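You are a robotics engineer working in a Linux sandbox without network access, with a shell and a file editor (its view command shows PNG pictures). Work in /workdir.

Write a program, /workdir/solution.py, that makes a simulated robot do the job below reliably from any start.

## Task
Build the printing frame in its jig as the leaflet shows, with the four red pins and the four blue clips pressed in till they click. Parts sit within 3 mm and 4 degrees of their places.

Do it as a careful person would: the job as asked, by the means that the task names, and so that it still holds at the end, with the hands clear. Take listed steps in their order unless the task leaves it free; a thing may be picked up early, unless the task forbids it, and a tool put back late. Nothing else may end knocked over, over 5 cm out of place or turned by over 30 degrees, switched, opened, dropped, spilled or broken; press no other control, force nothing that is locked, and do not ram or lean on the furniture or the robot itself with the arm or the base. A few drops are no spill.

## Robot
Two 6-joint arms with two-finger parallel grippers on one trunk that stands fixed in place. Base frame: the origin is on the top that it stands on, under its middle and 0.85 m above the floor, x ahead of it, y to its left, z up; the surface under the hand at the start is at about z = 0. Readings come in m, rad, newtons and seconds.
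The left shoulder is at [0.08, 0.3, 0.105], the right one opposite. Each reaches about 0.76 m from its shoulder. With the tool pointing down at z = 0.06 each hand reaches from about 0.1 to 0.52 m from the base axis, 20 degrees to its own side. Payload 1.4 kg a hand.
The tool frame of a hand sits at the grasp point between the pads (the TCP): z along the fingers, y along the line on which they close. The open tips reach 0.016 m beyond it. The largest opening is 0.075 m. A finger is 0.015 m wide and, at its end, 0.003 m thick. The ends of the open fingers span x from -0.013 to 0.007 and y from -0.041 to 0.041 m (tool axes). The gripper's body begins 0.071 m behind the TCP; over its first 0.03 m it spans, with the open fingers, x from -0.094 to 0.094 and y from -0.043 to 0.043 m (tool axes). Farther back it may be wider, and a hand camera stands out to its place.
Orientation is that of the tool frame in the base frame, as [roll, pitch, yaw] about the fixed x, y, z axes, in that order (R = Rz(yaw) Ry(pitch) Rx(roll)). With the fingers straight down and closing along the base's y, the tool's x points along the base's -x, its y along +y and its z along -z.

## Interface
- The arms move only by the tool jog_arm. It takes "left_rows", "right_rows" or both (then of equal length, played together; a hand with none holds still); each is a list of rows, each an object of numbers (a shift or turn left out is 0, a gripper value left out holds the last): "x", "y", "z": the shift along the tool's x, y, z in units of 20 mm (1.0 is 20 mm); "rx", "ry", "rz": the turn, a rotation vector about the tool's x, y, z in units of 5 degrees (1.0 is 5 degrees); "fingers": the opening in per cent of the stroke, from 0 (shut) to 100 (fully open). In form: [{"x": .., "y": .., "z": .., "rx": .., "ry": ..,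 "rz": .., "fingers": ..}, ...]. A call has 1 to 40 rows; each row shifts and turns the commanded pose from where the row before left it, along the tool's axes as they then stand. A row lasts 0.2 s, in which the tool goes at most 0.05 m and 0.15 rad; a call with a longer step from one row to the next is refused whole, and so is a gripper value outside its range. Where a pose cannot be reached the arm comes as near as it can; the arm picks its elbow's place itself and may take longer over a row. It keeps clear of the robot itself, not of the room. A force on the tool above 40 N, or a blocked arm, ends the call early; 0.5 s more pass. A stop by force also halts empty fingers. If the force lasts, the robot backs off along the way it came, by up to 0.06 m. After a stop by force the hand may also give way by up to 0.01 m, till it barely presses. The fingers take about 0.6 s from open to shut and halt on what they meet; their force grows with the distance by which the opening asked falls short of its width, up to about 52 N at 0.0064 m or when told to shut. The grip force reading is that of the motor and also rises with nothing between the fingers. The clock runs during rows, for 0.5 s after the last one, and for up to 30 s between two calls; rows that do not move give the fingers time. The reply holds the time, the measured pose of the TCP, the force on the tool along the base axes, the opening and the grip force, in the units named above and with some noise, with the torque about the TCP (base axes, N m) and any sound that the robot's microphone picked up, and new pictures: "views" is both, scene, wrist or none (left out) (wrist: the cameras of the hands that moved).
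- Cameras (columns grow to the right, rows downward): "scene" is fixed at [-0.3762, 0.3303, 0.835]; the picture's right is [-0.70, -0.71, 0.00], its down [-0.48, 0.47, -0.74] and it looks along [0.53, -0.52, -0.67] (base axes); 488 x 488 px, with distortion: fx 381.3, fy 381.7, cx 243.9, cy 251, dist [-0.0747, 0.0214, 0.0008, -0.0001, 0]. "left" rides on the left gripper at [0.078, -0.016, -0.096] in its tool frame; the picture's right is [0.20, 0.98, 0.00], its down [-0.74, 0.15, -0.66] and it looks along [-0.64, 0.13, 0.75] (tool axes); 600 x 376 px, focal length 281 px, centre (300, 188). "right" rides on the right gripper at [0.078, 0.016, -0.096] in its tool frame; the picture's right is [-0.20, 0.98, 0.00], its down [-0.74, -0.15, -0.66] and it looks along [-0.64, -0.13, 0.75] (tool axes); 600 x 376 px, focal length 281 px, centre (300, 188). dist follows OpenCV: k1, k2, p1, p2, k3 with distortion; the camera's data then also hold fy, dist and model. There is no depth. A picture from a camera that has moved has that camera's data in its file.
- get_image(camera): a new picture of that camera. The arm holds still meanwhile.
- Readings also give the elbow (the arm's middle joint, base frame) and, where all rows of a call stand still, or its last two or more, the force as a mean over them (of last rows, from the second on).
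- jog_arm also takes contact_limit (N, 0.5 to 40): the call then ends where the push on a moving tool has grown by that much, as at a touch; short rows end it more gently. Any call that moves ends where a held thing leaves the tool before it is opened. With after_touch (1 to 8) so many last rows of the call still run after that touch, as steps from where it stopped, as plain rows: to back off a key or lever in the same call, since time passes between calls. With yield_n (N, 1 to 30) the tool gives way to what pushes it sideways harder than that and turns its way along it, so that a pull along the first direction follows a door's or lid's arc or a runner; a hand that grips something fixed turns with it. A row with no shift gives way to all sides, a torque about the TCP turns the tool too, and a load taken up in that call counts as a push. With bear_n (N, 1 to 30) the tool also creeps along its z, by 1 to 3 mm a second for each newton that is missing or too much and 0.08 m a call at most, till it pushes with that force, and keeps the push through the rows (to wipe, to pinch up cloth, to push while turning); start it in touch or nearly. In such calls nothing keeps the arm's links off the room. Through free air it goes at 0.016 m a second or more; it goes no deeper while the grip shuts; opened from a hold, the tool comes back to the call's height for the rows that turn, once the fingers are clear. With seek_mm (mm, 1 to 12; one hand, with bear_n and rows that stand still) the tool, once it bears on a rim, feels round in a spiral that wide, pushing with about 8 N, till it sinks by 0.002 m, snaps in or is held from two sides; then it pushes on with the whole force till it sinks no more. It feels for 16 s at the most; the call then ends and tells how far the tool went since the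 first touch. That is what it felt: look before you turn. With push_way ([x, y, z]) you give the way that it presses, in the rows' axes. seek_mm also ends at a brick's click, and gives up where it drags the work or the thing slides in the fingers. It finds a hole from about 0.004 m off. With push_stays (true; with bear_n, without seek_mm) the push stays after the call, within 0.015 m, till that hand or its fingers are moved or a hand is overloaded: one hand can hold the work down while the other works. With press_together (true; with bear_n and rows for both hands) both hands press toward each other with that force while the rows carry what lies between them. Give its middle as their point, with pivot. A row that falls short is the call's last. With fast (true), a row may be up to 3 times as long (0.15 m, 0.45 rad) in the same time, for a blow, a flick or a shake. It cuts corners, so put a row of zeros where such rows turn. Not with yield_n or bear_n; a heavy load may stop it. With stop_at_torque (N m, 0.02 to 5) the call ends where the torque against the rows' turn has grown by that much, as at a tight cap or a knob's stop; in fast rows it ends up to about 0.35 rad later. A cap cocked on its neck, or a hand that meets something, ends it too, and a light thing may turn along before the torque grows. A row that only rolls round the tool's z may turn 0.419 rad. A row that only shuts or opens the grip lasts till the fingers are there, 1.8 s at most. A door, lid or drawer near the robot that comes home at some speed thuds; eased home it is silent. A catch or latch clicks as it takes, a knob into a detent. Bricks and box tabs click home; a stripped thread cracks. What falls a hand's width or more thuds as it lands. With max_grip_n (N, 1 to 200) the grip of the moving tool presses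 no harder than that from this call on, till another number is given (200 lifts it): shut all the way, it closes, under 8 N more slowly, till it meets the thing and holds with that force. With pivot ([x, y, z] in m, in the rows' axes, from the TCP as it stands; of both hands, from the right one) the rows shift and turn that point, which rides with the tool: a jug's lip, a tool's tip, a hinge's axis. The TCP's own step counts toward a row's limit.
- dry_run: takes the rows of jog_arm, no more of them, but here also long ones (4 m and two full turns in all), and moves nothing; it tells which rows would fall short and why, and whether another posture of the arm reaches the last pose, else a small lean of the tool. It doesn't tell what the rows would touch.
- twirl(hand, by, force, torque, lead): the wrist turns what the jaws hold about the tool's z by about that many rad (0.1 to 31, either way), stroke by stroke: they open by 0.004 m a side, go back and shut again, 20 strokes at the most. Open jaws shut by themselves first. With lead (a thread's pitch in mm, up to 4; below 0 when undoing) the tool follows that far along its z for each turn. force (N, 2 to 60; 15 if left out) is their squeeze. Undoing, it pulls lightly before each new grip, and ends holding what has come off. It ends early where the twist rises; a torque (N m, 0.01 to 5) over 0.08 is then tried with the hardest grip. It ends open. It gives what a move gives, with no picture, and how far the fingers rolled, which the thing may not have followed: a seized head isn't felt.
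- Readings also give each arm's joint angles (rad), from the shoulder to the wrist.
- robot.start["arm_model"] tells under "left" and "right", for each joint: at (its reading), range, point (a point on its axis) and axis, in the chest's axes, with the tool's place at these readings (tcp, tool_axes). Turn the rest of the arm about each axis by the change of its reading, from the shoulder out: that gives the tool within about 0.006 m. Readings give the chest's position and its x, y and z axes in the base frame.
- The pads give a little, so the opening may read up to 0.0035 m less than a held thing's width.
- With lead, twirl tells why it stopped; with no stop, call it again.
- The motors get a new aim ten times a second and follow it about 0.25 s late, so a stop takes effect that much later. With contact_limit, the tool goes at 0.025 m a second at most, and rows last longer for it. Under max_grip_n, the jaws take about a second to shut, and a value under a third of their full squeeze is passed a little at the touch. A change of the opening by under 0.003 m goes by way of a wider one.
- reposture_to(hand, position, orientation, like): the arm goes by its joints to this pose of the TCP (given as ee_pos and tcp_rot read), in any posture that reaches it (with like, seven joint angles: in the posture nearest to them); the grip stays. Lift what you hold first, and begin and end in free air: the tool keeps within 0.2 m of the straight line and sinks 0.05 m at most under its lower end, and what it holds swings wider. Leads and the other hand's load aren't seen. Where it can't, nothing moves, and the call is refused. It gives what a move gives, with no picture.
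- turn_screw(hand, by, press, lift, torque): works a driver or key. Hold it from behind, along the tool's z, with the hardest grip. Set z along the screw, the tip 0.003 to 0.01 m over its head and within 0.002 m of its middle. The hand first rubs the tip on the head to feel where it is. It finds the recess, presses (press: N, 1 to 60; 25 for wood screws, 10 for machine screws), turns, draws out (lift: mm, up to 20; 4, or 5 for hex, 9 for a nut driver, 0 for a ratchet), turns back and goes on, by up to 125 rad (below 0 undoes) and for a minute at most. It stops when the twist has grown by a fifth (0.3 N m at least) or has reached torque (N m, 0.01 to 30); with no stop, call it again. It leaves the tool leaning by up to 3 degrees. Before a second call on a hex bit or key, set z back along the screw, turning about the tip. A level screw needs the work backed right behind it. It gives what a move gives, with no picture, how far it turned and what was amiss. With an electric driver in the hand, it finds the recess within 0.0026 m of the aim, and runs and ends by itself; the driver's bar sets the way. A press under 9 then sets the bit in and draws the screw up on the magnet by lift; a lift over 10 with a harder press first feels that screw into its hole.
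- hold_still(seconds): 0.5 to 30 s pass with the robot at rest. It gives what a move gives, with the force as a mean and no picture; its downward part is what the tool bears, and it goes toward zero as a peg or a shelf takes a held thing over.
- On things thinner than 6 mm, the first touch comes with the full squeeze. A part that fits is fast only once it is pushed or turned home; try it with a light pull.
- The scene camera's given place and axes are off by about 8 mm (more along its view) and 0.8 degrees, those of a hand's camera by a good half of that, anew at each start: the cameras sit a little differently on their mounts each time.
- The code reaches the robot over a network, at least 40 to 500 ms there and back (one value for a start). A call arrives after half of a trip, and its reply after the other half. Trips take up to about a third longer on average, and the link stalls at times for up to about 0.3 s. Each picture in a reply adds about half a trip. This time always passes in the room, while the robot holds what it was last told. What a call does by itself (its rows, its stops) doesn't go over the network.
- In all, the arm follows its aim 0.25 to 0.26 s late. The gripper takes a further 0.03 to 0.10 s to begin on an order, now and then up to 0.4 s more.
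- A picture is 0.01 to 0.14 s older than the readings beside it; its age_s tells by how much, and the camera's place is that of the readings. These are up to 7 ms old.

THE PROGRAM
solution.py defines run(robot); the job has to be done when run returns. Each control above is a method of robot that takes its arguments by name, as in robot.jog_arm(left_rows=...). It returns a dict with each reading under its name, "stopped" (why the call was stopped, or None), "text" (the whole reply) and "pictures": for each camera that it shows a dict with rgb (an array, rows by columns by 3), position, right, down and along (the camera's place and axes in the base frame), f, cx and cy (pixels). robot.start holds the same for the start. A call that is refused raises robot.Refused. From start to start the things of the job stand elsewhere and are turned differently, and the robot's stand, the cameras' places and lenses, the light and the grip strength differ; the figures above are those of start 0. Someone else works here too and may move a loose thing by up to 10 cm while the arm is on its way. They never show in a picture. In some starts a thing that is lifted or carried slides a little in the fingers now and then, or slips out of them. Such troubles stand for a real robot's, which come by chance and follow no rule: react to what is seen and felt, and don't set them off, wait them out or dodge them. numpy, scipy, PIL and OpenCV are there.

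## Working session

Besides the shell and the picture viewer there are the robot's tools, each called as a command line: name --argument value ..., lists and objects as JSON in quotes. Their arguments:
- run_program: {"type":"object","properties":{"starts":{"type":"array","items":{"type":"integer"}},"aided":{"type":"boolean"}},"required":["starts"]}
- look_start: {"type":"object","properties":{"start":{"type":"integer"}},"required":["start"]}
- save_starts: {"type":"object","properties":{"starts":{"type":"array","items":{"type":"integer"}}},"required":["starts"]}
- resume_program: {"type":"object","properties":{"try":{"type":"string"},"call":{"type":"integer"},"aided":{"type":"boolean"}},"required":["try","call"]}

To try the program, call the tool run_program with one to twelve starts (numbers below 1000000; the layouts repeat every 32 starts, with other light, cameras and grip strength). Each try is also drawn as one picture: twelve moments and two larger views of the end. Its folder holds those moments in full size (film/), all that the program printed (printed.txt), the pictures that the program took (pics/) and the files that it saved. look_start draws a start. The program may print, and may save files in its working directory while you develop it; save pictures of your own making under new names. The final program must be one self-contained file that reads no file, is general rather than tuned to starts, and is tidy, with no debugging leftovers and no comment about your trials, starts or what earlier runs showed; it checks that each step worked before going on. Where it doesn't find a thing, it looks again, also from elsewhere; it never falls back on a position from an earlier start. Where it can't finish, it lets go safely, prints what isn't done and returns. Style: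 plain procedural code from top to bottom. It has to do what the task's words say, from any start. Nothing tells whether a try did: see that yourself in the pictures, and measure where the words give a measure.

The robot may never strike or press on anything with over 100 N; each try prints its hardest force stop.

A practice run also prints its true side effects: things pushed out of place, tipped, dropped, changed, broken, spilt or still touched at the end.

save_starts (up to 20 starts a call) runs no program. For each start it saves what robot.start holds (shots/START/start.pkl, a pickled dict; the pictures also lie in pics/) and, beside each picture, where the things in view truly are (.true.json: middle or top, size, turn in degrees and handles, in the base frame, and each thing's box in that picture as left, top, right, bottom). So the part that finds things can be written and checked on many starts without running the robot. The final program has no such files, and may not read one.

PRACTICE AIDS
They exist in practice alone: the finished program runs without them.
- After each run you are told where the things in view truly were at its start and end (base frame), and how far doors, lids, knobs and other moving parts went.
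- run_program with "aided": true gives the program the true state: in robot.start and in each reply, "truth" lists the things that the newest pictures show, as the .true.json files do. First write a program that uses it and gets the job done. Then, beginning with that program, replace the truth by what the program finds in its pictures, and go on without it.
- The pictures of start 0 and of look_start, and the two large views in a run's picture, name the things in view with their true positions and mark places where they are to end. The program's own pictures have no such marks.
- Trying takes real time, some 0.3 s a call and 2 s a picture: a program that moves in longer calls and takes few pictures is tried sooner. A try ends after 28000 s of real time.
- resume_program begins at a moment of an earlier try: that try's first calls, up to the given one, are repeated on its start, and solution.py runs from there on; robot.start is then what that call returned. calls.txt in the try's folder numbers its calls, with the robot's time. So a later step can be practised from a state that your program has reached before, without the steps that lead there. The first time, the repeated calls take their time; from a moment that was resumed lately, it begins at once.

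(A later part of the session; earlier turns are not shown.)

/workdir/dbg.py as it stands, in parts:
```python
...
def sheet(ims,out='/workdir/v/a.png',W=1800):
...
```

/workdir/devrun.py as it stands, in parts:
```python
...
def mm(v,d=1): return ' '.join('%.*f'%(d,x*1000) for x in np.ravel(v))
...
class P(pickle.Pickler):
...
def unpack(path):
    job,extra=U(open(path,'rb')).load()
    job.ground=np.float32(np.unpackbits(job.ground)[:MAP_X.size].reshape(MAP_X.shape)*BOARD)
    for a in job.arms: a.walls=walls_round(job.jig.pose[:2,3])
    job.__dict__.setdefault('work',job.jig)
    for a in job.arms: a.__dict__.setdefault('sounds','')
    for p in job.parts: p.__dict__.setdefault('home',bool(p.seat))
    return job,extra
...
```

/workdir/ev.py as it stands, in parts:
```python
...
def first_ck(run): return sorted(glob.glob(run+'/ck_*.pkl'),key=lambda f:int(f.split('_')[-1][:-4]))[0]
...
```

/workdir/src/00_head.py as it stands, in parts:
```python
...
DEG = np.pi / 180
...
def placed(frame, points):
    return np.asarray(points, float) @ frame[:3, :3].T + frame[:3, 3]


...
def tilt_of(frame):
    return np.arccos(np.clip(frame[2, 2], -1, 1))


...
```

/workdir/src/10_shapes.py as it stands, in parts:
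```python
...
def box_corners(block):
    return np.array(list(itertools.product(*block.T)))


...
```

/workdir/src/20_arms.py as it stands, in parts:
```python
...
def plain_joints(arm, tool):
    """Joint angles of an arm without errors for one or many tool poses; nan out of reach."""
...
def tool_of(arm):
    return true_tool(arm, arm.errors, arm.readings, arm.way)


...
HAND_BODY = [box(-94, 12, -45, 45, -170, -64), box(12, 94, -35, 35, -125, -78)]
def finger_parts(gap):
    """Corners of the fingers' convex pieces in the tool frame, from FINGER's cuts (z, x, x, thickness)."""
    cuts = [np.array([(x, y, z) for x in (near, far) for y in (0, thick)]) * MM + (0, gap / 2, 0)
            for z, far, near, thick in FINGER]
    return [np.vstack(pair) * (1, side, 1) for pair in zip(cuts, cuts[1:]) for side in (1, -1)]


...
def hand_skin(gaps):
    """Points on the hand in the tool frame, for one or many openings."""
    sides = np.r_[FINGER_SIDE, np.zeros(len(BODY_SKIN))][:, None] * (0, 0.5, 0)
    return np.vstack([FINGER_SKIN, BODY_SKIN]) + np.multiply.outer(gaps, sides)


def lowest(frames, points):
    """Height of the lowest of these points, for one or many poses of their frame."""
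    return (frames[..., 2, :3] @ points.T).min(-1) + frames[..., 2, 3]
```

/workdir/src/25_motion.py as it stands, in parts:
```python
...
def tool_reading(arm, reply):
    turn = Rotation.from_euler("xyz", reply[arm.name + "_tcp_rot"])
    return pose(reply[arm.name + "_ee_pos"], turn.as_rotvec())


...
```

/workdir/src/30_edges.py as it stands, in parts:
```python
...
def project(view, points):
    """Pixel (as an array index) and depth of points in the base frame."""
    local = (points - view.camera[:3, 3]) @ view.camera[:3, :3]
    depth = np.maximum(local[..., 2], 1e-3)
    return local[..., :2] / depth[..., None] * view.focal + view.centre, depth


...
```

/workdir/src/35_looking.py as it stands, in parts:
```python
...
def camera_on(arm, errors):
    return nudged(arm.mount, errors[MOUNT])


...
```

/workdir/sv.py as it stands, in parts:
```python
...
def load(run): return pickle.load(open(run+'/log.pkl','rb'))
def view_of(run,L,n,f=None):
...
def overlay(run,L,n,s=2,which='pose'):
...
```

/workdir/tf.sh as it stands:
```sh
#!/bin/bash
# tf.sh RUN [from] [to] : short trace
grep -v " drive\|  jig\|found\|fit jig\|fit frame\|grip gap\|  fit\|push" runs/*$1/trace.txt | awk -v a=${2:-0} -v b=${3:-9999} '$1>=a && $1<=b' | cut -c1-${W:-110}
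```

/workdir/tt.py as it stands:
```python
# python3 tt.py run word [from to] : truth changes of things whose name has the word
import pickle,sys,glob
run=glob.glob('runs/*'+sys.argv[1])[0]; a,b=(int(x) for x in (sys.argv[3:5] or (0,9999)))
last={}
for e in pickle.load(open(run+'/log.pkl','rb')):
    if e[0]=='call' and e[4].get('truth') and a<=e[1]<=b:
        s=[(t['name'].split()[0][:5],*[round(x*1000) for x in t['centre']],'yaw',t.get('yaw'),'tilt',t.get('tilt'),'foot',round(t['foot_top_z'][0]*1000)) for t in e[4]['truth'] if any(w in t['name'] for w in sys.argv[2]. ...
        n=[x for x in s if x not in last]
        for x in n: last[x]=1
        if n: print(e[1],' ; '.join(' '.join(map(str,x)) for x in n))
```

```bash
cd /workdir && ./tf.sh 025_start18 259 900 | grep -v "  at" | cut -c1-120; python3 tt.py 025_start18 pin 420 900 | tail -42
```

```text
259 935s sits pin True 0.1 0.5 0.9 | 1.0 -0.2 0.2
261 939s sits pin True 0.1 -0.2 0.1 | -0.2 1.0 120.1
261 939s press right tilt 12
266 952s SOUND snap
268 956s CHECKPOINT pin
268 956s plan pin 325 -284 21 tilt 73 right cost 12.9 skew 0 tooltilt 18 open 34 306
269 967s plan pin 326 -285 21 tilt 72 right cost 12.2 skew 0 tooltilt 17 open 34 306
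276 984s goal 379 -141 27 seat
288 1008s sits pin False -1.4 -5.4 1.9 | -2.3 -0.4 0.3
293 1017s sits pin False -6.4 -9.0 11.1 | -2.8 1.7 -0.2
304 1034s sits pin False -0.9 -5.0 1.8 | -1.9 0.4 0.1
315 1052s sits pin False -3.8 -9.1 10.8 | -3.1 1.7 0.5
326 1069s sits pin False -0.5 -6.1 4.7 | -2.5 0.2 0.1
336 1084s sits pin False 0.1 -7.2 4.4 | -2.4 0.5 -0.1
341 1094s sits pin False -0.6 -6.7 6.7 | -2.2 0.6 0.6
344 1101s sits pin False -0.5 -7.5 4.6 | -2.2 0.9 0.1
345 1103s STUCK the pin does not go into its place
350 1118s plan pin 327 -288 21 tilt 73 right cost 15.0 skew 0 tooltilt 2 open 34 306
351 1126s plan pin 326 -285 21 tilt 75 right cost 14.9 skew 0 tooltilt 0 open 34 306
361 1146s goal 334 -88 9 station
366 1162s plan pin 324 -79 15 tilt 91 right cost 9.8 skew 0 tooltilt 41 open 34 18
368 1174s plan pin 324 -80 17 tilt 90 right cost 8.7 skew 0 tooltilt 45 open 34 18
372 1182s goal 372 -145 27 seat
378 1200s sits pin False -0.8 -5.0 13.2 | -0.9 -0.4 -1.1
389 1218s sits pin False 2.0 1.3 13.2 | -1.6 -0.8 0.8
394 1227s sits pin False -0.1 -1.0 13.1 | -1.1 -1.0 0.5
398 1236s sits pin False 1.5 -0.8 13.3 | -1.3 -0.9 1.0
402 1243s sits pin False 0.9 0.8 13.2 | -0.8 -1.0 0.3
407 1253s sits pin False 1.9 -3.3 12.9 | -1.8 -1.0 0.6
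410 1260s sits pin False -0.3 2.9 13.2 | -1.2 -1.0 0.5
419 1275s sits pin False -1.8 -0.5 13.3 | -0.8 -0.5 0.4
420 1277s STUCK the pin does not go into its place
426 1295s plan pin 325 -79 18 tilt 92 right cost 9.8 skew 0 tooltilt 47 open 26 18
427 1298s plan pin 324 -79 17 tilt 90 right cost 9.6 skew 0 tooltilt 45 open 26 18
434 1309s goal 371 -142 27 seat
446 1336s sits pin False 0.1 -3.0 13.0 | -2.3 -0.6 0.8
452 1346s sits pin False 2.7 -4.3 1.9 | -3.2 -0.8 0.5
455 1354s sits pin False 4.2 -6.1 0.3 | -6.8 -1.5 0.9
466 1373s sits pin True 0.2 0.3 5.9 | -0.9 -0.5 0.3
469 1380s plan pin 373 -141 48 tilt 1 right cost 1.4 skew 0 tooltilt 1 open 34 18
470 1386s STUCK the pin is no longer where it was
473 1401s plan pin 181 157 15 tilt 0 right cost 1.6 skew 0 tooltilt 0 open 34 18
474 1416s plan pin 180 156 17 tilt 0 right cost 1.3 skew 0 tooltilt 0 open 34 18
484 1431s goal 373 -142 26 seat
492 1451s sits pin False -0.9 2.2 11.4 | 1.1 -0.7 0.6
503 1470s sits pin False -1.6 -0.3 11.3 | 0.7 0.8 0.4
507 1479s sits pin False -0.1 0.1 11.4 | 1.4 -0.2 0.5
510 1488s sits pin False 0.4 1.5 11.0 | 1.1 -0.5 0.2
517 1501s sits pin False -2.6 0.5 11.5 | 1.3 -0.1 0.2
522 1512s sits pin False 1.0 -1.0 11.7 | 0.8 -0.2 0.4
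532 1529s sits pin False 2.3 -2.1 11.8 | 0.3 1.1 0.4
538 1540s sits pin True -1.3 0.7 -1.1 | 1.1 0.3 -0.1
540 1543s SOUND snap
543 1548s CHECKPOINT pin
498 red 394 -136 62 yaw -140.0 tilt 1 foot 45
499 red 390 -138 59 yaw -139.0 tilt 2 foot 42
500 red 390 -137 61 yaw -140.0 tilt 2 foot 44
501 red 391 -136 61 yaw -140.0 tilt 2 foot 44
502 red 391 -136 60 yaw -140.0 tilt 2 foot 43
503 red 391 -136 56 yaw -139.0 tilt 1 foot 40
504 red 389 -136 64 yaw -139.0 tilt 1 foot 47
505 red 391 -137 62 yaw -140.0 tilt 2 foot 45
506 red 390 -137 61 yaw -140.0 tilt 1 foot 45
507 red 390 -136 56 yaw -139.0 tilt 2 foot 39
508 red 389 -137 67 yaw -139.0 tilt 2 foot 50
509 red 390 -138 61 yaw -140.0 tilt 2 foot 44
510 red 391 -137 56 yaw -140.0 tilt 2 foot 39
511 red 391 -137 65 yaw -140.0 tilt 1 foot 49
512 red 391 -136 62 yaw -140.0 tilt 1 foot 45
514 red 391 -137 60 yaw -140.0 tilt 1 foot 44
515 red 388 -138 61 yaw -140.0 tilt 2 foot 44
516 red 389 -137 61 yaw -140.0 tilt 2 foot 44
517 red 391 -135 56 yaw -140.0 tilt 1 foot 40
518 red 391 -134 66 yaw -140.0 tilt 1 foot 50
519 red 390 -136 60 yaw -140.0 tilt 1 foot 43
520 red 389 -136 61 yaw -140.0 tilt 2 foot 44
521 red 389 -138 62 yaw -140.0 tilt 2 foot 45
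522 red 390 -138 56 yaw -140.0 tilt 2 foot 40
523 red 389 -138 65 yaw -140.0 tilt 2 foot 48
524 red 392 -137 61 yaw -140.0 tilt 2 foot 44
525 red 393 -138 61 yaw -140.0 tilt 2 foot 44
527 red 392 -139 59 yaw -140.0 tilt 1 foot 42
528 red 390 -139 61 yaw -140.0 tilt 2 foot 44
529 red 391 -138 63 yaw -140.0 tilt 2 foot 46
530 red 393 -138 61 yaw -140.0 tilt 1 foot 44
531 red 392 -138 60 yaw -140.0 tilt 2 foot 43
532 red 227 -365 35 yaw 112.0 tilt 0 foot 18 ; red 390 -139 56 yaw -140.0 tilt 2 foot 39
533 red 387 -138 66 yaw -140.0 tilt 2 foot 50
534 red 397 -134 62 yaw -140.0 tilt 1 foot 45
535 red 396 -137 60 yaw -140.0 tilt 2 foot 43
537 red 395 -136 60 yaw -140.0 tilt 2 foot 43
538 red 397 -135 43 yaw -140.0 tilt 2 foot 26
539 red 397 -135 41 yaw -140.0 tilt 2 foot 24
540 red 397 -135 35 yaw -140.0 tilt 3 foot 18
542 red 226 -365 35 yaw 112.0 tilt 0 foot 18 ; red 396 -135 35 yaw -140.0 tilt 1 foot 19
543 red 397 -135 35 yaw -140.0 tilt 1 foot 19
```

```bash
cd /workdir && export OMP_NUM_THREADS=1; python3 tt.py 025_start18 bar 130 900 | cut -c1-200 | tail -12;  python3 tt.py 025_start18 pin 268 346 | cut -c1-100| awk 'NR%3==0'; awk '$1>=268 && $1<=346' runs/025_start18/trace.txt | grep "fit pin\|fit short\|fit jig" | cut -c1-100; python3 sv.py -1.5 025_start18 269,276,278,288,293,492
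```

```text
150 short 312 -366 28 yaw -1.0 tilt 1 foot 16
198 long 398 -251 32 yaw 90.0 tilt 0 foot 16 ; short 313 -366 28 yaw -1.0 tilt 0 foot 16
199 short 313 -366 28 yaw 0.0 tilt 0 foot 16
210 long 227 -249 32 yaw -90.0 tilt 0 foot 16
227 short 313 -365 28 yaw -1.0 tilt 0 foot 16
275 short 312 -134 28 yaw 180.0 tilt 0 foot 16 ; long 397 -249 32 yaw 90.0 tilt 0 foot 16 ; short 312 -364 28 yaw 0.0 tilt 0 foot 16
288 short 311 -134 28 yaw 179.0 tilt 0 foot 16 ; long 397 -250 32 yaw 90.0 tilt 0 foot 16
304 short 311 -135 28 yaw 179.0 tilt 0 foot 16 ; short 312 -365 28 yaw 0.0 tilt 0 foot 16
402 short 312 -136 28 yaw 179.0 tilt 0 foot 16
452 short 311 -136 28 yaw 179.0 tilt 0 foot 16
456 short 311 -135 28 yaw 180.0 tilt 0 foot 16
542 long 226 -250 32 yaw -90.0 tilt 0 foot 16
272 red 397 -366 36 yaw 45.0 tilt 0 foot 19
277 red 397 -138 76 yaw -8.0 tilt 1 foot 59
280 red 392 -140 61 yaw -9.0 tilt 1 foot 44
283 red 392 -138 64 yaw -9.0 tilt 1 foot 47
286 red 392 -139 64 yaw -9.0 tilt 1 foot 47
289 red 394 -136 67 yaw -9.0 tilt 0 foot 51
292 red 390 -140 61 yaw -9.0 tilt 1 foot 45
295 red 390 -140 60 yaw -10.0 tilt 1 foot 43
300 red 389 -138 59 yaw -10.0 tilt 1 foot 43
303 red 389 -138 63 yaw -10.0 tilt 1 foot 46
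306 red 390 -140 64 yaw -10.0 tilt 1 foot 47
309 red 390 -141 60 yaw -10.0 tilt 2 foot 43
312 red 389 -141 64 yaw -10.0 tilt 1 foot 47
315 red 400 -137 56 yaw -10.0 tilt 3 foot 39
319 red 389 -141 60 yaw -10.0 tilt 2 foot 43
322 red 389 -140 62 yaw -10.0 tilt 2 foot 45
325 red 390 -140 63 yaw -10.0 tilt 1 foot 46
328 red 389 -141 59 yaw -11.0 tilt 1 foot 43
331 red 388 -140 59 yaw -11.0 tilt 2 foot 42
334 red 390 -140 62 yaw -10.0 tilt 1 foot 45
338 red 389 -142 63 yaw -10.0 tilt 1 foot 47
341 red 395 -137 52 yaw -10.0 tilt 1 foot 35
344 red 395 -137 49 yaw -10.0 tilt 1 foot 33
269 967s   fit pin pic 269 q1.00/51 -0.3 0.3 0.3 | -0.7 0.0 -0.0
276 984s   fit pin pic 276 q1.00/46 -1.0 1.6 0.6 | 2.5 1.3 -0.6
277 991s   fit pin pic 277 q0.95/44 -0.8 -0.9 0.1 | -0.6 0.9 -0.5
277 991s   fit jig pic 277 q1.00/5 0.2 1.0 -1.1 | 0.0 0.1 0.1
277 991s   fit short bar pic 277 q0.89/82 3.3 0.6 -0.8 | -0.0 -0.1 0.0
278 993s   fit pin pic 278 q0.96/44 -0.9 -0.5 -0.1 | 0.1 0.9 -0.5
278 993s   fit jig pic 278 q1.00/15 0.8 1.2 -1.2 | 0.0 0.1 0.1
278 993s   fit short bar pic 278 q0.79/96 1.2 0.3 -0.7 | -0.0 -0.2 -0.3
279 995s   fit pin pic 279 q0.93/44 -0.9 -0.4 0.0 | -0.4 0.9 -0.5
279 995s   fit jig pic 279 q1.00/15 0.9 1.2 -0.8 | 0.0 0.0 0.1
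279 995s   fit short bar pic 279 q0.86/100 0.7 -0.6 -0.2 | -0.0 -0.1 -0.3
288 1008s   fit pin pic 288 q0.89/24 -0.8 -1.2 0.2 | -1.3 0.6 -0.5
288 1008s   fit jig pic 288 q0.86/13 0.0 0.5 -1.5 | 0.0 0.0 0.0
288 1008s   fit short bar pic 288 q0.01/0 0.0 0.0 -0.0 | -0.0 -0.0 -0.0
289 1010s   fit pin pic 289 q0.91/43 -0.8 0.8 -0.1 | 0.9 0.8 -0.5
289 1010s   fit jig pic 289 q1.00/15 0.0 -0.1 -0.2 | 0.0 0.0 -0.0
289 1010s   fit short bar pic 289 q0.85/94 -0.9 0.7 -0.1 | -0.0 -0.0 -0.2
290 1012s   fit pin pic 290 q0.95/44 -0.8 0.2 -0.0 | 0.3 0.8 -0.5
290 1012s   fit jig pic 290 q1.00/15 0.9 1.1 -0.6 | 0.0 0.0 0.1
290 1012s   fit short bar pic 290 q0.86/102 1.0 -0.7 -0.2 | -0.0 -0.1 -0.1
293 1017s   fit pin pic 293 q0.96/38 -0.8 -0.3 0.1 | 0.2 0.6 -0.4
293 1017s   fit jig pic 293 q1.00/15 0.8 1.6 -2.1 | 0.0 0.1 0.1
293 1017s   fit short bar pic 293 q0.00/0 0.0 -0.0 0.0 | 0.0 0.0 0.0
294 1020s   fit pin pic 294 q0.93/44 -0.7 0.3 -0.1 | 0.0 0.6 -0.4
294 1020s   fit jig pic 294 q1.00/15 0.6 0.5 -0.1 | -0.0 0.0 0.0
294 1020s   fit short bar pic 294 q0.78/88 -0.5 0.1 0.0 | -0.0 -0.0 -0.1
295 1021s   fit pin pic 295 q0.95/43 -0.8 0.1 -0.0 | -0.0 0.7 -0.4
295 1021s   fit jig pic 295 q1.00/15 0.9 0.6 -0.1 | -0.0 0.0 0.1
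295 1021s   fit short bar pic 295 q0.74/94 0.2 -0.5 -0.0 | -0.0 -0.0 -0.1
304 1034s   fit pin pic 304 q0.96/23 -0.7 -0.8 0.1 | -0.7 0.4 -0.4
304 1034s   fit jig pic 304 q0.86/13 0.6 0.9 -1.5 | 0.0 0.1 0.1
304 1034s   fit short bar pic 304 q0.63/25 0.0 0.1 -0.7 | -0.0 -0.1 -0.0
305 1037s   fit pin pic 305 q0.96/44 -0.6 1.1 -0.0 | 0.9 0.5 -0.4
305 1037s   fit jig pic 305 q1.00/15 0.8 0.5 -0.1 | -0.0 0.0 0.1
305 1037s   fit short bar pic 305 q0.81/98 -0.5 0.5 -0.1 | -0.0 -0.0 -0.0
306 1038s   fit pin pic 306 q0.96/44 -0.6 -0.3 -0.1 | -0.7 0.5 -0.4
306 1038s   fit jig pic 306 q1.00/15 0.2 0.7 -0.9 | 0.0 0.1 0.0
306 1038s   fit short bar pic 306 q0.88/105 0.7 1.0 -0.6 | -0.0 -0.1 -0.2
315 1052s   fit pin pic 315 q0.96/37 -0.6 -0.4 0.1 | -0.0 0.4 -0.4
315 1052s   fit jig pic 315 q0.92/14 0.6 1.6 -2.2 | 0.1 0.1 0.1
315 1052s   fit short bar pic 315 q0.00/0 0.0 -0.0 0.0 | 0.0 0.0 0.0
316 1054s   fit pin pic 316 q0.96/44 -0.6 0.5 -0.1 | 0.3 0.4 -0.3
316 1054s   fit jig pic 316 q1.00/15 0.7 0.6 -0.3 | 0.0 0.0 0.1
316 1054s   fit short bar pic 316 q0.85/89 0.3 -0.3 -0.1 | -0.0 -0.0 -0.0
317 1055s   fit pin pic 317 q0.92/43 -0.7 -0.1 -0.1 | -0.3 0.5 -0.4
317 1055s   fit jig pic 317 q0.99/14 0.6 0.5 -0.2 | -0.0 0.0 0.1
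317 1055s   fit short bar pic 317 q0.78/108 -0.1 -0.3 -0.0 | -0.0 -0.0 -0.1
326 1069s   fit pin pic 326 q0.96/29 -0.7 -0.9 0.2 | -0.8 0.4 -0.4
326 1069s   fit jig pic 326 q0.91/13 0.6 1.0 -1.5 | 0.0 0.1 0.1
326 1069s   fit short bar pic 326 q0.07/1 0.0 0.6 -0.1 | -0.0 -0.0 -0.0
327 1071s   fit pin pic 327 q0.99/44 -0.5 1.6 -0.1 | 1.6 0.3 -0.3
327 1071s   fit jig pic 327 q1.00/15 0.6 0.4 -0.1 | -0.0 0.0 0.0
327 1071s   fit short bar pic 327 q0.79/97 -0.4 0.2 -0.0 | -0.0 0.0 0.1
328 1072s   fit pin pic 328 q0.98/44 -0.6 -0.3 -0.0 | -0.6 0.5 -0.3
328 1072s   fit jig pic 328 q0.92/14 0.1 0.6 -1.0 | 0.0 0.0 0.0
328 1072s   fit short bar pic 328 q0.77/94 0.6 1.2 -0.7 | -0.1 -0.1 -0.1
336 1084s   fit pin pic 336 q0.96/28 -0.7 -1.1 0.2 | -1.0 0.4 -0.4
336 1084s   fit jig pic 336 q0.92/14 0.7 1.1 -1.5 | 0.0 0.1 0.1
336 1084s   fit short bar pic 336 q0.13/2 0.0 -0.0 0.0 | 0.0 0.0 0.0
337 1087s   fit pin pic 337 q0.96/44 -0.5 1.0 -0.1 | 1.0 0.4 -0.3
337 1087s   fit jig pic 337 q1.00/15 0.7 0.3 -0.2 | 0.0 0.0 0.0
337 1087s   fit short bar pic 337 q0.83/96 -0.2 -0.7 0.0 | 0.0 0.0 0.1
338 1088s   fit pin pic 338 q0.99/44 -0.5 0.1 -0.0 | 0.1 0.4 -0.3
338 1088s   fit jig pic 338 q1.00/15 0.1 0.6 -0.9 | 0.0 0.0 0.0
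338 1088s   fit short bar pic 338 q0.85/101 0.6 0.8 -0.4 | -0.0 -0.1 -0.1
341 1094s   fit pin pic 341 q0.93/30 -0.6 -0.5 0.1 | -0.0 0.4 -0.3
341 1094s   fit jig pic 341 q0.86/13 0.1 0.8 -1.7 | 0.1 0.1 0.1
341 1094s   fit short bar pic 341 q0.00/0 0.0 0.0 0.0 | 0.0 0.0 0.0
342 1096s   fit pin pic 342 q0.96/44 -0.5 0.4 -0.1 | 0.1 0.4 -0.3
342 1096s   fit jig pic 342 q1.00/15 -0.2 0.1 -0.4 | 0.0 0.0 0.0
342 1096s   fit short bar pic 342 q0.73/90 -0.4 0.3 -0.1 | -0.0 0.0 0.0
343 1098s   fit pin pic 343 q0.98/44 -0.5 0.1 -0.0 | -0.1 0.4 -0.3
343 1098s   fit jig pic 343 q1.00/15 0.7 0.8 -0.7 | 0.0 0.1 0.1
343 1098s   fit short bar pic 343 q0.86/104 1.0 -0.4 -0.4 | -0.0 -0.1 0.1
344 1101s   fit pin pic 344 q0.96/29 -0.7 -0.9 0.1 | -0.6 0.5 -0.4
344 1101s   fit jig pic 344 q0.92/14 0.8 1.1 -1.6 | 0.0 0.1 0.1
344 1101s   fit short bar pic 344 q0.11/2 0.0 0.0 -0.0 | -0.0 -0.0 -0.0
```

View /workdir/v/a.png

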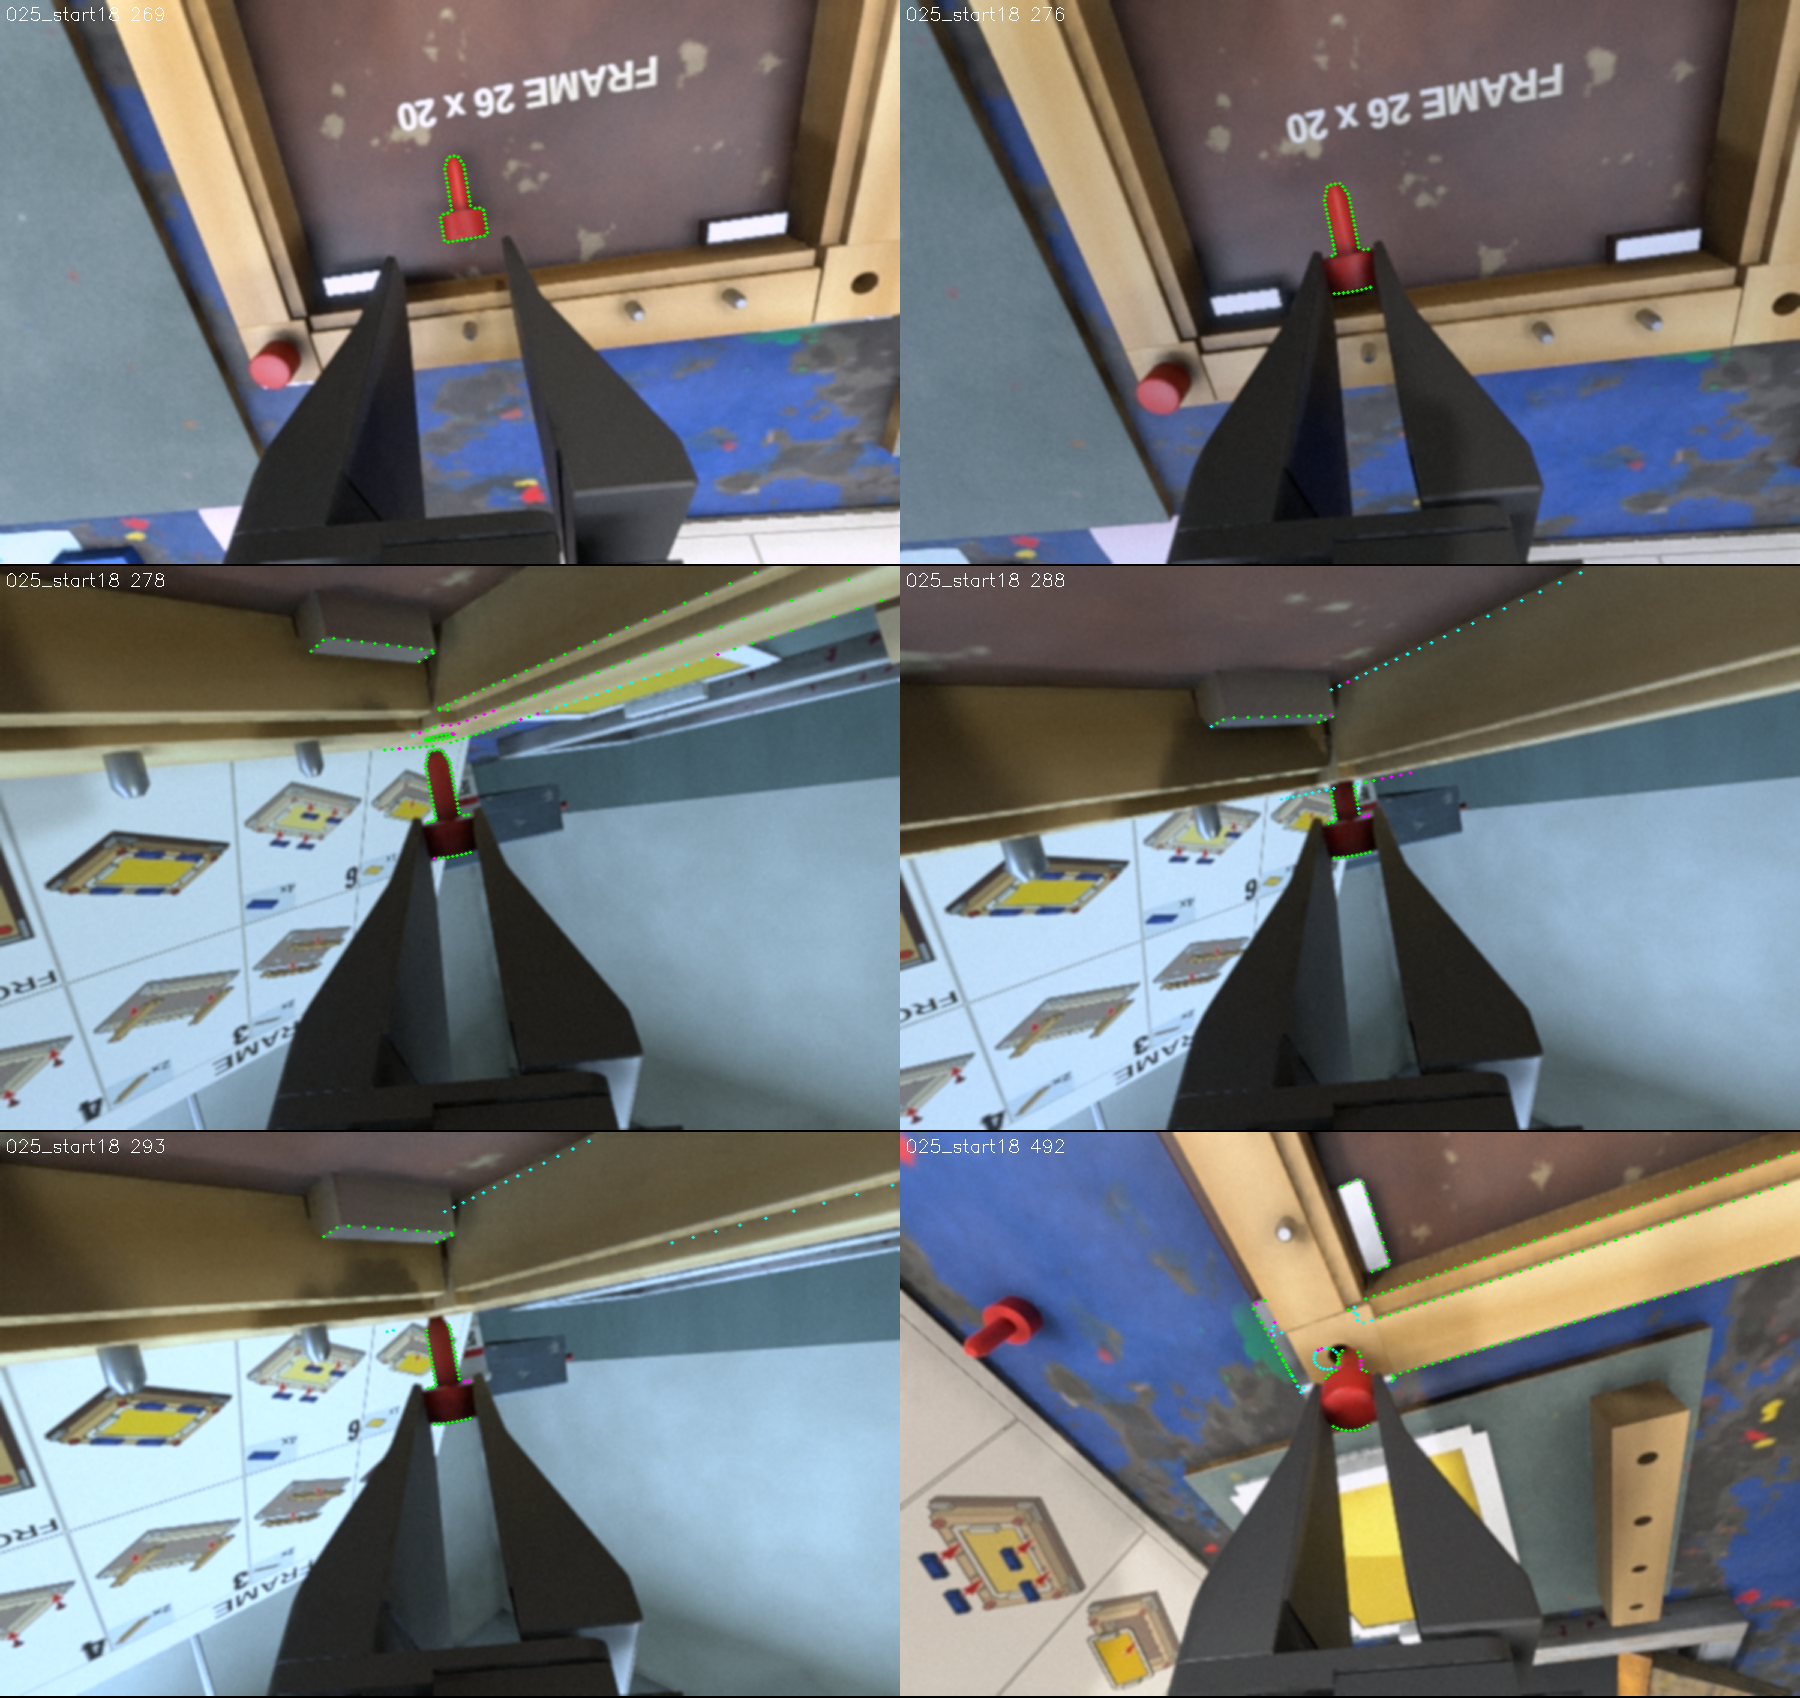

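```bash
cd /workdir && export OMP_NUM_THREADS=1; cat > t29.py <<'EOF'
# lowest points of the hand at low tilted poses
from ev import *
def arms_of(run):
    job,_=unpack(first_ck(run)); return job
for run,calls in [('runs/025_start17',range(80,125)),('runs/025_start0',list(range(157,164))+list(range(237,244))),('runs/025_start8',range(331,346))]:
    job=arms_of(run); L=load(run); print(run)
    for e in L:
        if e[0]=='call' and e[1] in calls and e[2]=='jog_arm':
            n='left' if 'left_rows' in e[3] else 'right'; a=job.arms[n=='left']; r=e[4]
            a.readings=plain_joints(a,tool_reading(a,r)); a.way=np.zeros(6); T=tool_of(a)
            if T[2,3]>.04: continue
            B=np.vstack([box_corners(b) for b in HAND_BODY]); P=placed(T,B); k=P[:,2].argmin()
            cam=T@camera_on(a,a.errors)
            print(e[1],n[0],'tcp',mm(T[:3,3],0),'tilt %.0f'%(180-tilt_of(T)/DEG),'x.z %.2f y.z %.2f'%(T[2,0],T[2,1]),'low',mm(B[k],0),'at',mm(P[k],0),'cam',mm(cam[:3,3],0),'tip z',mm(lowest(T,hand_skin(r[n+'_finger_gap'])[:len(FINGER_SKIN)])),'F',r[n+'_force'])
EOF
python3 t29.py | awk 'NR<70'
```

```text
runs/025_start17
85 r tcp 203 -550 36 tilt 36 x.z 0.58 y.z -0.01 low -94 45 -64 at 212 -428 33 cam 185 -553 151 tip z 21.7 F [-1.2, 2.2, 8.6]
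86 r tcp 205 -549 36 tilt 36 x.z 0.58 y.z -0.01 low -94 45 -64 at 213 -427 33 cam 188 -552 151 tip z 21.9 F [-3.7, 1.8, 9.0]
87 r tcp 205 -550 36 tilt 36 x.z 0.59 y.z -0.01 low -94 45 -64 at 213 -428 32 cam 188 -552 151 tip z 22.1 F [-1.8, 1.4, 7.7]
88 r tcp 205 -550 36 tilt 36 x.z 0.59 y.z -0.01 low -94 45 -64 at 214 -428 32 cam 188 -552 151 tip z 22.1 F [-2.1, 2.1, 8.3]
89 r tcp 207 -551 36 tilt 36 x.z 0.59 y.z -0.02 low -94 45 -64 at 215 -429 31 cam 189 -552 151 tip z 21.4 F [-1.7, 2.2, 6.9]
93 r tcp 204 -553 36 tilt 36 x.z 0.59 y.z -0.00 low -94 45 -64 at 215 -431 32 cam 188 -554 151 tip z 21.9 F [-1.5, 2.4, 7.9]
94 r tcp 206 -552 36 tilt 36 x.z 0.59 y.z -0.00 low -94 45 -64 at 216 -430 32 cam 190 -553 151 tip z 21.9 F [-2.6, 0.1, 6.6]
95 r tcp 206 -552 36 tilt 36 x.z 0.59 y.z -0.00 low -94 45 -64 at 216 -430 32 cam 190 -553 151 tip z 21.7 F [-2.5, 0.7, 7.2]
96 r tcp 207 -552 36 tilt 36 x.z 0.59 y.z -0.01 low -94 45 -64 at 216 -430 32 cam 190 -553 151 tip z 21.7 F [-3.1, 0.4, 6.6]
97 r tcp 207 -552 35 tilt 36 x.z 0.59 y.z -0.01 low -94 45 -64 at 218 -430 31 cam 191 -553 150 tip z 21.1 F [-2.4, -0.8, 6.9]
101 r tcp 206 -553 35 tilt 37 x.z 0.60 y.z 0.00 low -94 -45 -64 at 297 -472 30 cam 191 -554 150 tip z 21.3 F [-1.9, 1.5, 5.5]
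102 r tcp 206 -553 35 tilt 37 x.z 0.60 y.z 0.00 low -94 -45 -64 at 297 -472 30 cam 191 -554 150 tip z 20.8 F [-1.7, 1.8, 6.1]
103 r tcp 206 -553 35 tilt 37 x.z 0.60 y.z 0.00 low -94 -45 -64 at 298 -472 30 cam 191 -555 150 tip z 20.7 F [-0.8, 2.3, 6.2]
104 r tcp 208 -552 34 tilt 36 x.z 0.59 y.z -0.00 low -94 45 -64 at 218 -430 30 cam 192 -554 149 tip z 20.6 F [-1.1, 0.2, 5.5]
105 r tcp 208 -553 34 tilt 36 x.z 0.59 y.z -0.01 low -94 45 -64 at 219 -431 30 cam 192 -554 149 tip z 20.2 F [-1.2, 0.0, 3.4]
110 r tcp 206 -554 40 tilt 37 x.z 0.60 y.z 0.00 low -94 -45 -64 at 298 -474 35 cam 191 -555 155 tip z 25.9 F [0.7, 4.1, 10.0]
111 r tcp 207 -553 39 tilt 37 x.z 0.61 y.z 0.01 low -94 -45 -64 at 298 -471 32 cam 194 -553 155 tip z 25.3 F [-0.1, 3.3, 9.2]
112 r tcp 206 -554 39 tilt 37 x.z 0.61 y.z 0.02 low -94 -45 -64 at 297 -473 32 cam 193 -555 155 tip z 25.3 F [0.5, 3.6, 9.3]
113 r tcp 206 -554 40 tilt 38 x.z 0.61 y.z 0.01 low -94 -45 -64 at 297 -473 32 cam 193 -554 155 tip z 25.4 F [-0.6, 1.7, 8.0]
114 r tcp 205 -555 38 tilt 37 x.z 0.61 y.z 0.01 low -94 -45 -64 at 297 -475 31 cam 192 -555 153 tip z 24.1 F [-0.7, 2.6, 5.8]
118 r tcp 207 -556 37 tilt 37 x.z 0.61 y.z 0.00 low -94 -45 -64 at 299 -476 31 cam 193 -556 153 tip z 23.5 F [-1.4, 0.5, 4.5]
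119 r tcp 205 -557 34 tilt 37 x.z 0.60 y.z -0.01 low -94 45 -64 at 218 -436 29 cam 190 -557 149 tip z 20.2 F [-0.1, 0.3, 4.9]
120 r tcp 207 -556 34 tilt 37 x.z 0.60 y.z -0.01 low -94 45 -64 at 219 -434 29 cam 191 -556 149 tip z 20.2 F [-0.6, -0.5, 3.8]
121 r tcp 208 -556 34 tilt 37 x.z 0.60 y.z -0.01 low -94 45 -64 at 219 -435 29 cam 191 -556 149 tip z 20.0 F [-1.8, -0.1, 4.2]
122 r tcp 208 -556 34 tilt 37 x.z 0.60 y.z -0.01 low -94 45 -64 at 220 -435 28 cam 192 -557 149 tip z 19.7 F [-1.5, 0.3, 4.2]
runs/025_start0
runs/025_start8
331 r tcp 156 -380 34 tilt 33 x.z 0.54 y.z -0.03 low -94 45 -64 at 256 -450 35 cam 166 -360 154 tip z 18.6 F [0.5, 0.6, 1.3]
332 r tcp 157 -380 33 tilt 32 x.z 0.53 y.z -0.03 low -94 45 -64 at 258 -450 35 cam 167 -360 153 tip z 17.6 F [-1.6, 0.4, 0.2]
333 r tcp 155 -380 21 tilt 33 x.z 0.55 y.z -0.03 low -94 45 -64 at 255 -450 22 cam 166 -360 141 tip z 6.3 F [1.9, -0.4, 6.1]
334 r tcp 156 -378 22 tilt 33 x.z 0.55 y.z -0.03 low -94 45 -64 at 257 -448 22 cam 167 -360 142 tip z 6.6 F [-0.1, -3.9, 6.8]
335 r tcp 156 -378 22 tilt 33 x.z 0.55 y.z -0.03 low -94 45 -64 at 257 -448 22 cam 167 -359 142 tip z 6.6 F [0.7, -3.9, 7.7]
336 r tcp 156 -378 22 tilt 33 x.z 0.55 y.z -0.03 low -94 45 -64 at 257 -448 22 cam 167 -359 142 tip z 6.6 F [-0.7, -3.1, 8.0]
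337 r tcp 155 -379 22 tilt 33 x.z 0.55 y.z -0.03 low -94 45 -64 at 255 -448 23 cam 166 -360 142 tip z 7.0 F [-0.1, 0.0, 0.4]
340 r tcp 156 -380 33 tilt 32 x.z 0.53 y.z -0.03 low -94 45 -64 at 257 -449 36 cam 166 -359 153 tip z 18.2 F [1.0, 0.7, 1.6]
341 r tcp 154 -379 20 tilt 33 x.z 0.54 y.z -0.03 low -94 45 -64 at 255 -448 22 cam 165 -360 140 tip z 5.3 F [1.3, 0.2, 5.6]
342 r tcp 155 -379 20 tilt 33 x.z 0.54 y.z -0.03 low -94 45 -64 at 255 -448 22 cam 165 -360 140 tip z 5.4 F [0.4, -1.7, 5.9]
343 r tcp 156 -378 20 tilt 33 x.z 0.55 y.z -0.02 low -94 45 -64 at 256 -447 21 cam 166 -359 140 tip z 5.1 F [0.0, -2.7, 7.2]
344 r tcp 155 -378 20 tilt 33 x.z 0.55 y.z -0.03 low -94 45 -64 at 256 -447 21 cam 165 -359 140 tip z 5.4 F [-1.8, -2.7, 6.7]
345 r tcp 154 -378 21 tilt 33 x.z 0.55 y.z -0.03 low -94 45 -64 at 255 -447 22 cam 165 -359 141 tip z 6.0 F [-0.2, -1.5, 1.7]
```

```bash
cd /workdir && export OMP_NUM_THREADS=1; ./tf.sh 025_start17 50 140 | grep -v "  at"; ./tf.sh 025_start8 322 360 | grep -v "  at"; cat > t30.py <<'EOF'
# draw the hand of call c into picture n
from ev import *
def show(run,n,c):
    job,_=unpack(first_ck(run)); L=load(run); v=view_of(run,L,n); im=overlay(run,L,n,1.5); v=view_of(run,L,n)
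    e=[e for e in L if e[0]=='call' and e[1]==c][0]; a=job.arms['left_rows' in e[3]]; r=e[4]
    a.readings=plain_joints(a,tool_reading(a,r)); a.way=np.zeros(6); T=tool_of(a)
    for body in finger_parts(r[a.name+'_finger_gap'])+[box_corners(b) for b in HAND_BODY]:
        P=placed(T,body); px,d=project(v,P)
        if d.min()>.02: cv2.polylines(im,[cv2.convexHull(np.int32(px*1.5))],True,(0,0,255),1)
    return im
a=sys.argv[1:]
sheet([show(glob.glob('runs/*'+r)[0],int(n),int(c)) for r,n,c in zip(a[::3],a[1::3],a[2::3])])
EOF
grep "fit long" runs/025_start17/trace.txt | awk '$1>76 && $1<125' | cut -c1-60;  grep "fit clip" runs/025_start8/trace.txt | awk '$1>322 && $1<350' | cut -c1-60
```

```text
58 335s CHECKPOINT survey
58 335s plan long bar 152 -617 25 tilt 0 right cost 0.9 skew 0 tooltilt 0 open 46 1
61 375s plan long bar 150 -617 24 tilt 1 right cost 0.7 skew 0 tooltilt 1 open 46 1
68 388s goal 337 -307 16 seat
78 412s sits long bar True 0.8 -1.0 1.2 | -0.0 -1.4 -0.2
80 416s sits long bar True 0.1 -0.3 -0.9 | 0.6 -0.1 -0.1
80 416s CHECKPOINT long bar
80 416s plan long bar 202 -617 26 tilt 0 right cost 11.1 skew 25 tooltilt 35 open 56 103
81 422s plan long bar 201 -617 25 tilt 0 right cost 11.1 skew 25 tooltilt 35 open 56 103
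88 435s STUCK something is in the way of the right hand
90 439s plan long bar 201 -617 25 tilt 0 right cost 11.6 skew 25 tooltilt 35 open 56 103
91 443s plan long bar 202 -619 25 tilt 0 right cost 11.3 skew 25 tooltilt 35 open 56 103
96 453s STUCK something is in the way of the right hand
98 457s plan long bar 202 -619 25 tilt 0 right cost 11.0 skew 25 tooltilt 35 open 56 103
99 461s plan long bar 204 -619 26 tilt 0 right cost 11.0 skew 25 tooltilt 35 open 56 103
104 471s STUCK something is in the way of the right hand
106 474s plan long bar 204 -619 26 tilt 0 right cost 11.7 skew 25 tooltilt 35 open 48 103
107 478s plan long bar 204 -620 25 tilt 0 right cost 11.7 skew 25 tooltilt 35 open 48 103
113 490s STUCK something is in the way of the right hand
115 494s plan long bar 204 -620 25 tilt 0 right cost 11.6 skew 25 tooltilt 35 open 56 103
116 498s plan long bar 203 -622 25 tilt 0 right cost 11.7 skew 25 tooltilt 35 open 56 103
121 508s STUCK something is in the way of the right hand
123 512s plan long bar 203 -622 25 tilt 0 right cost 11.3 skew 12 tooltilt 35 open 50 103
124 517s plan long bar 203 -622 25 tilt 0 right cost 11.1 skew 12 tooltilt 35 open 50 103
129 528s goal 167 -306 16 seat
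322 1014s plan clip 153 -356 6 tilt 2 right cost 12.7 skew 34 tooltilt 34 open 52 866
323 1019s SHORT oached as far as the arm can: row 8 (row 8: the arm would meet the robot's body; short by 0.00
324 1020s STUCK the right arm was stopped: it could not follow
326 1023s plan clip 153 -356 6 tilt 2 right cost 13.0 skew 34 tooltilt 34 open 44 866
327 1027s SHORT ched as far as the arm can: row 9 (row 9: the arm would meet the robot's body; short by 0.005 
328 1028s STUCK the right arm was stopped: it could not follow
328 1028s plan clip 153 -356 6 tilt 2 right cost 12.9 skew 34 tooltilt 34 open 52 866
329 1033s plan clip 153 -356 6 tilt 2 right cost 12.8 skew 34 tooltilt 33 open 52 866
330 1041s plan clip 153 -356 5 tilt 3 right cost 12.7 skew 34 tooltilt 33 open 52 866
336 1053s STUCK something is in the way of the right hand
338 1057s plan clip 153 -356 5 tilt 3 right cost 13.0 skew 34 tooltilt 33 open 52 866
339 1062s plan clip 152 -356 5 tilt 3 right cost 13.1 skew 34 tooltilt 33 open 52 866
344 1073s STUCK something is in the way of the right hand
346 1077s plan clip 152 -356 5 tilt 3 right cost 13.6 skew 34 tooltilt 33 open 44 866
347 1082s plan clip 153 -356 5 tilt 3 right cost 13.5 skew 34 tooltilt 32 open 44 866
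354 1096s goal 155 115 -0 station
360 1122s plan clip 153 115 7 tilt 0 left cost 2.0 skew 0 tooltilt 10 open 38 2
78 412s   fit long bar pic 78 q0.66/125 0.3 -0.2 -0.1 | 0.1 
80 416s   fit long bar pic 80 q0.92/225 -0.7 0.6 -2.1 | 0.6 
80 416s   fit long bar pic 80 q0.89/221 -0.8 -0.1 -0.1 | 0.0
81 422s   fit long bar pic 81 q0.97/225 -0.3 1.1 -1.1 | 0.2 
91 443s   fit long bar pic 91 q0.98/226 -1.4 -0.8 0.8 | 0.3 
99 461s   fit long bar pic 99 q0.99/229 -0.5 -1.1 0.1 | 0.8 
107 478s   fit long bar pic 107 q0.98/210 -0.4 -0.4 -0.2 | 0
116 498s   fit long bar pic 116 q0.97/219 -2.4 1.5 -0.0 | 0.
124 517s   fit long bar pic 124 q0.98/212 -0.2 -0.0 -0.2 | 0
329 1033s   fit clip pic 329 q1.00/122 0.0 0.1 0.2 | 1.1 0.6
330 1041s   fit clip pic 330 q1.00/122 0.0 0.9 -0.7 | 1.8 0.
339 1062s   fit clip pic 339 q1.00/122 0.1 0.7 -0.1 | 2.5 0.
347 1082s   fit clip pic 347 q1.00/122 -0.0 -0.2 0.1 | 1.9 0
```

```bash
cd /workdir && export OMP_NUM_THREADS=1; python3 t30.py 025_start17 81 86 025_start17 124 126 025_start8 330 334 025_start8 347 350;  awk '$1>=84 && $1<=89' runs/025_start17/trace.txt | cut -c1-150;  awk '$1>=331 && $1<=337' runs/025_start8/trace.txt | cut -c1-150
```

```text
84 429s   drive r 2 err 1.0 0.3 -0.4 | 0.2 0.1 0.4 dq -1 -4 2 -2 -2 4 bias -1 -4 -0 3 0 1 way ----++
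85 431s   drive r 5 err 5.3 2.1 -5.2 | 0.1 0.4 0.6 dq -3 -26 -4 25 -6 5 bias -1 -4 -0 3 0 1 way -++-+-
86 432s   drive r 3 err 5.3 1.1 -5.3 | 0.2 0.5 0.5 dq -1 -23 -6 23 -9 5 bias -1 -4 -0 3 0 1 way +++-+-
87 434s   drive r 3 err 5.5 0.8 -5.5 | 0.2 0.8 0.5 dq 1 -21 -6 21 -13 6 bias -1 -4 -0 3 0 1 way +++-+-
88 435s   drive r 3 err 5.6 0.5 -5.4 | 0.3 0.8 0.6 dq 0 -21 -6 18 -14 5 bias -1 -4 -0 3 0 1 way +++-+-
88 435s STUCK something is in the way of the right hand
331 1045s   drive r 6 err 1.2 -0.6 -0.0 | 0.1 0.1 0.0 dq -1 -3 2 3 -1 -1 bias 2 0 0 -2 2 -0 way -++--+
332 1046s   drive r 2 err -0.5 -0.4 0.1 | 0.1 -0.2 -0.0 dq -0 -2 1 -3 -3 -0 bias 2 1 0 -1 2 -0 way ++---+
333 1048s   drive r 5 err 4.8 -1.0 -4.5 | 0.1 0.5 0.2 dq -1 -13 -7 29 -2 1 bias 2 1 0 -1 2 -0 way -++--+
334 1050s   drive r 3 err 4.9 -0.7 -4.4 | 0.0 0.5 0.2 dq -2 -14 -6 29 -0 2 bias 2 1 0 -1 2 -0 way +++-++
335 1051s   drive r 3 err 4.9 -0.7 -4.4 | 0.0 0.5 0.2 dq -2 -14 -6 29 0 2 bias 2 1 0 -1 2 -0 way +++-++
336 1053s   drive r 3 err 5.0 -0.6 -4.4 | 0.0 0.5 0.2 dq -1 -14 -6 29 0 2 bias 2 1 0 -1 2 -0 way +++-++
336 1053s STUCK something is in the way of the right hand
```

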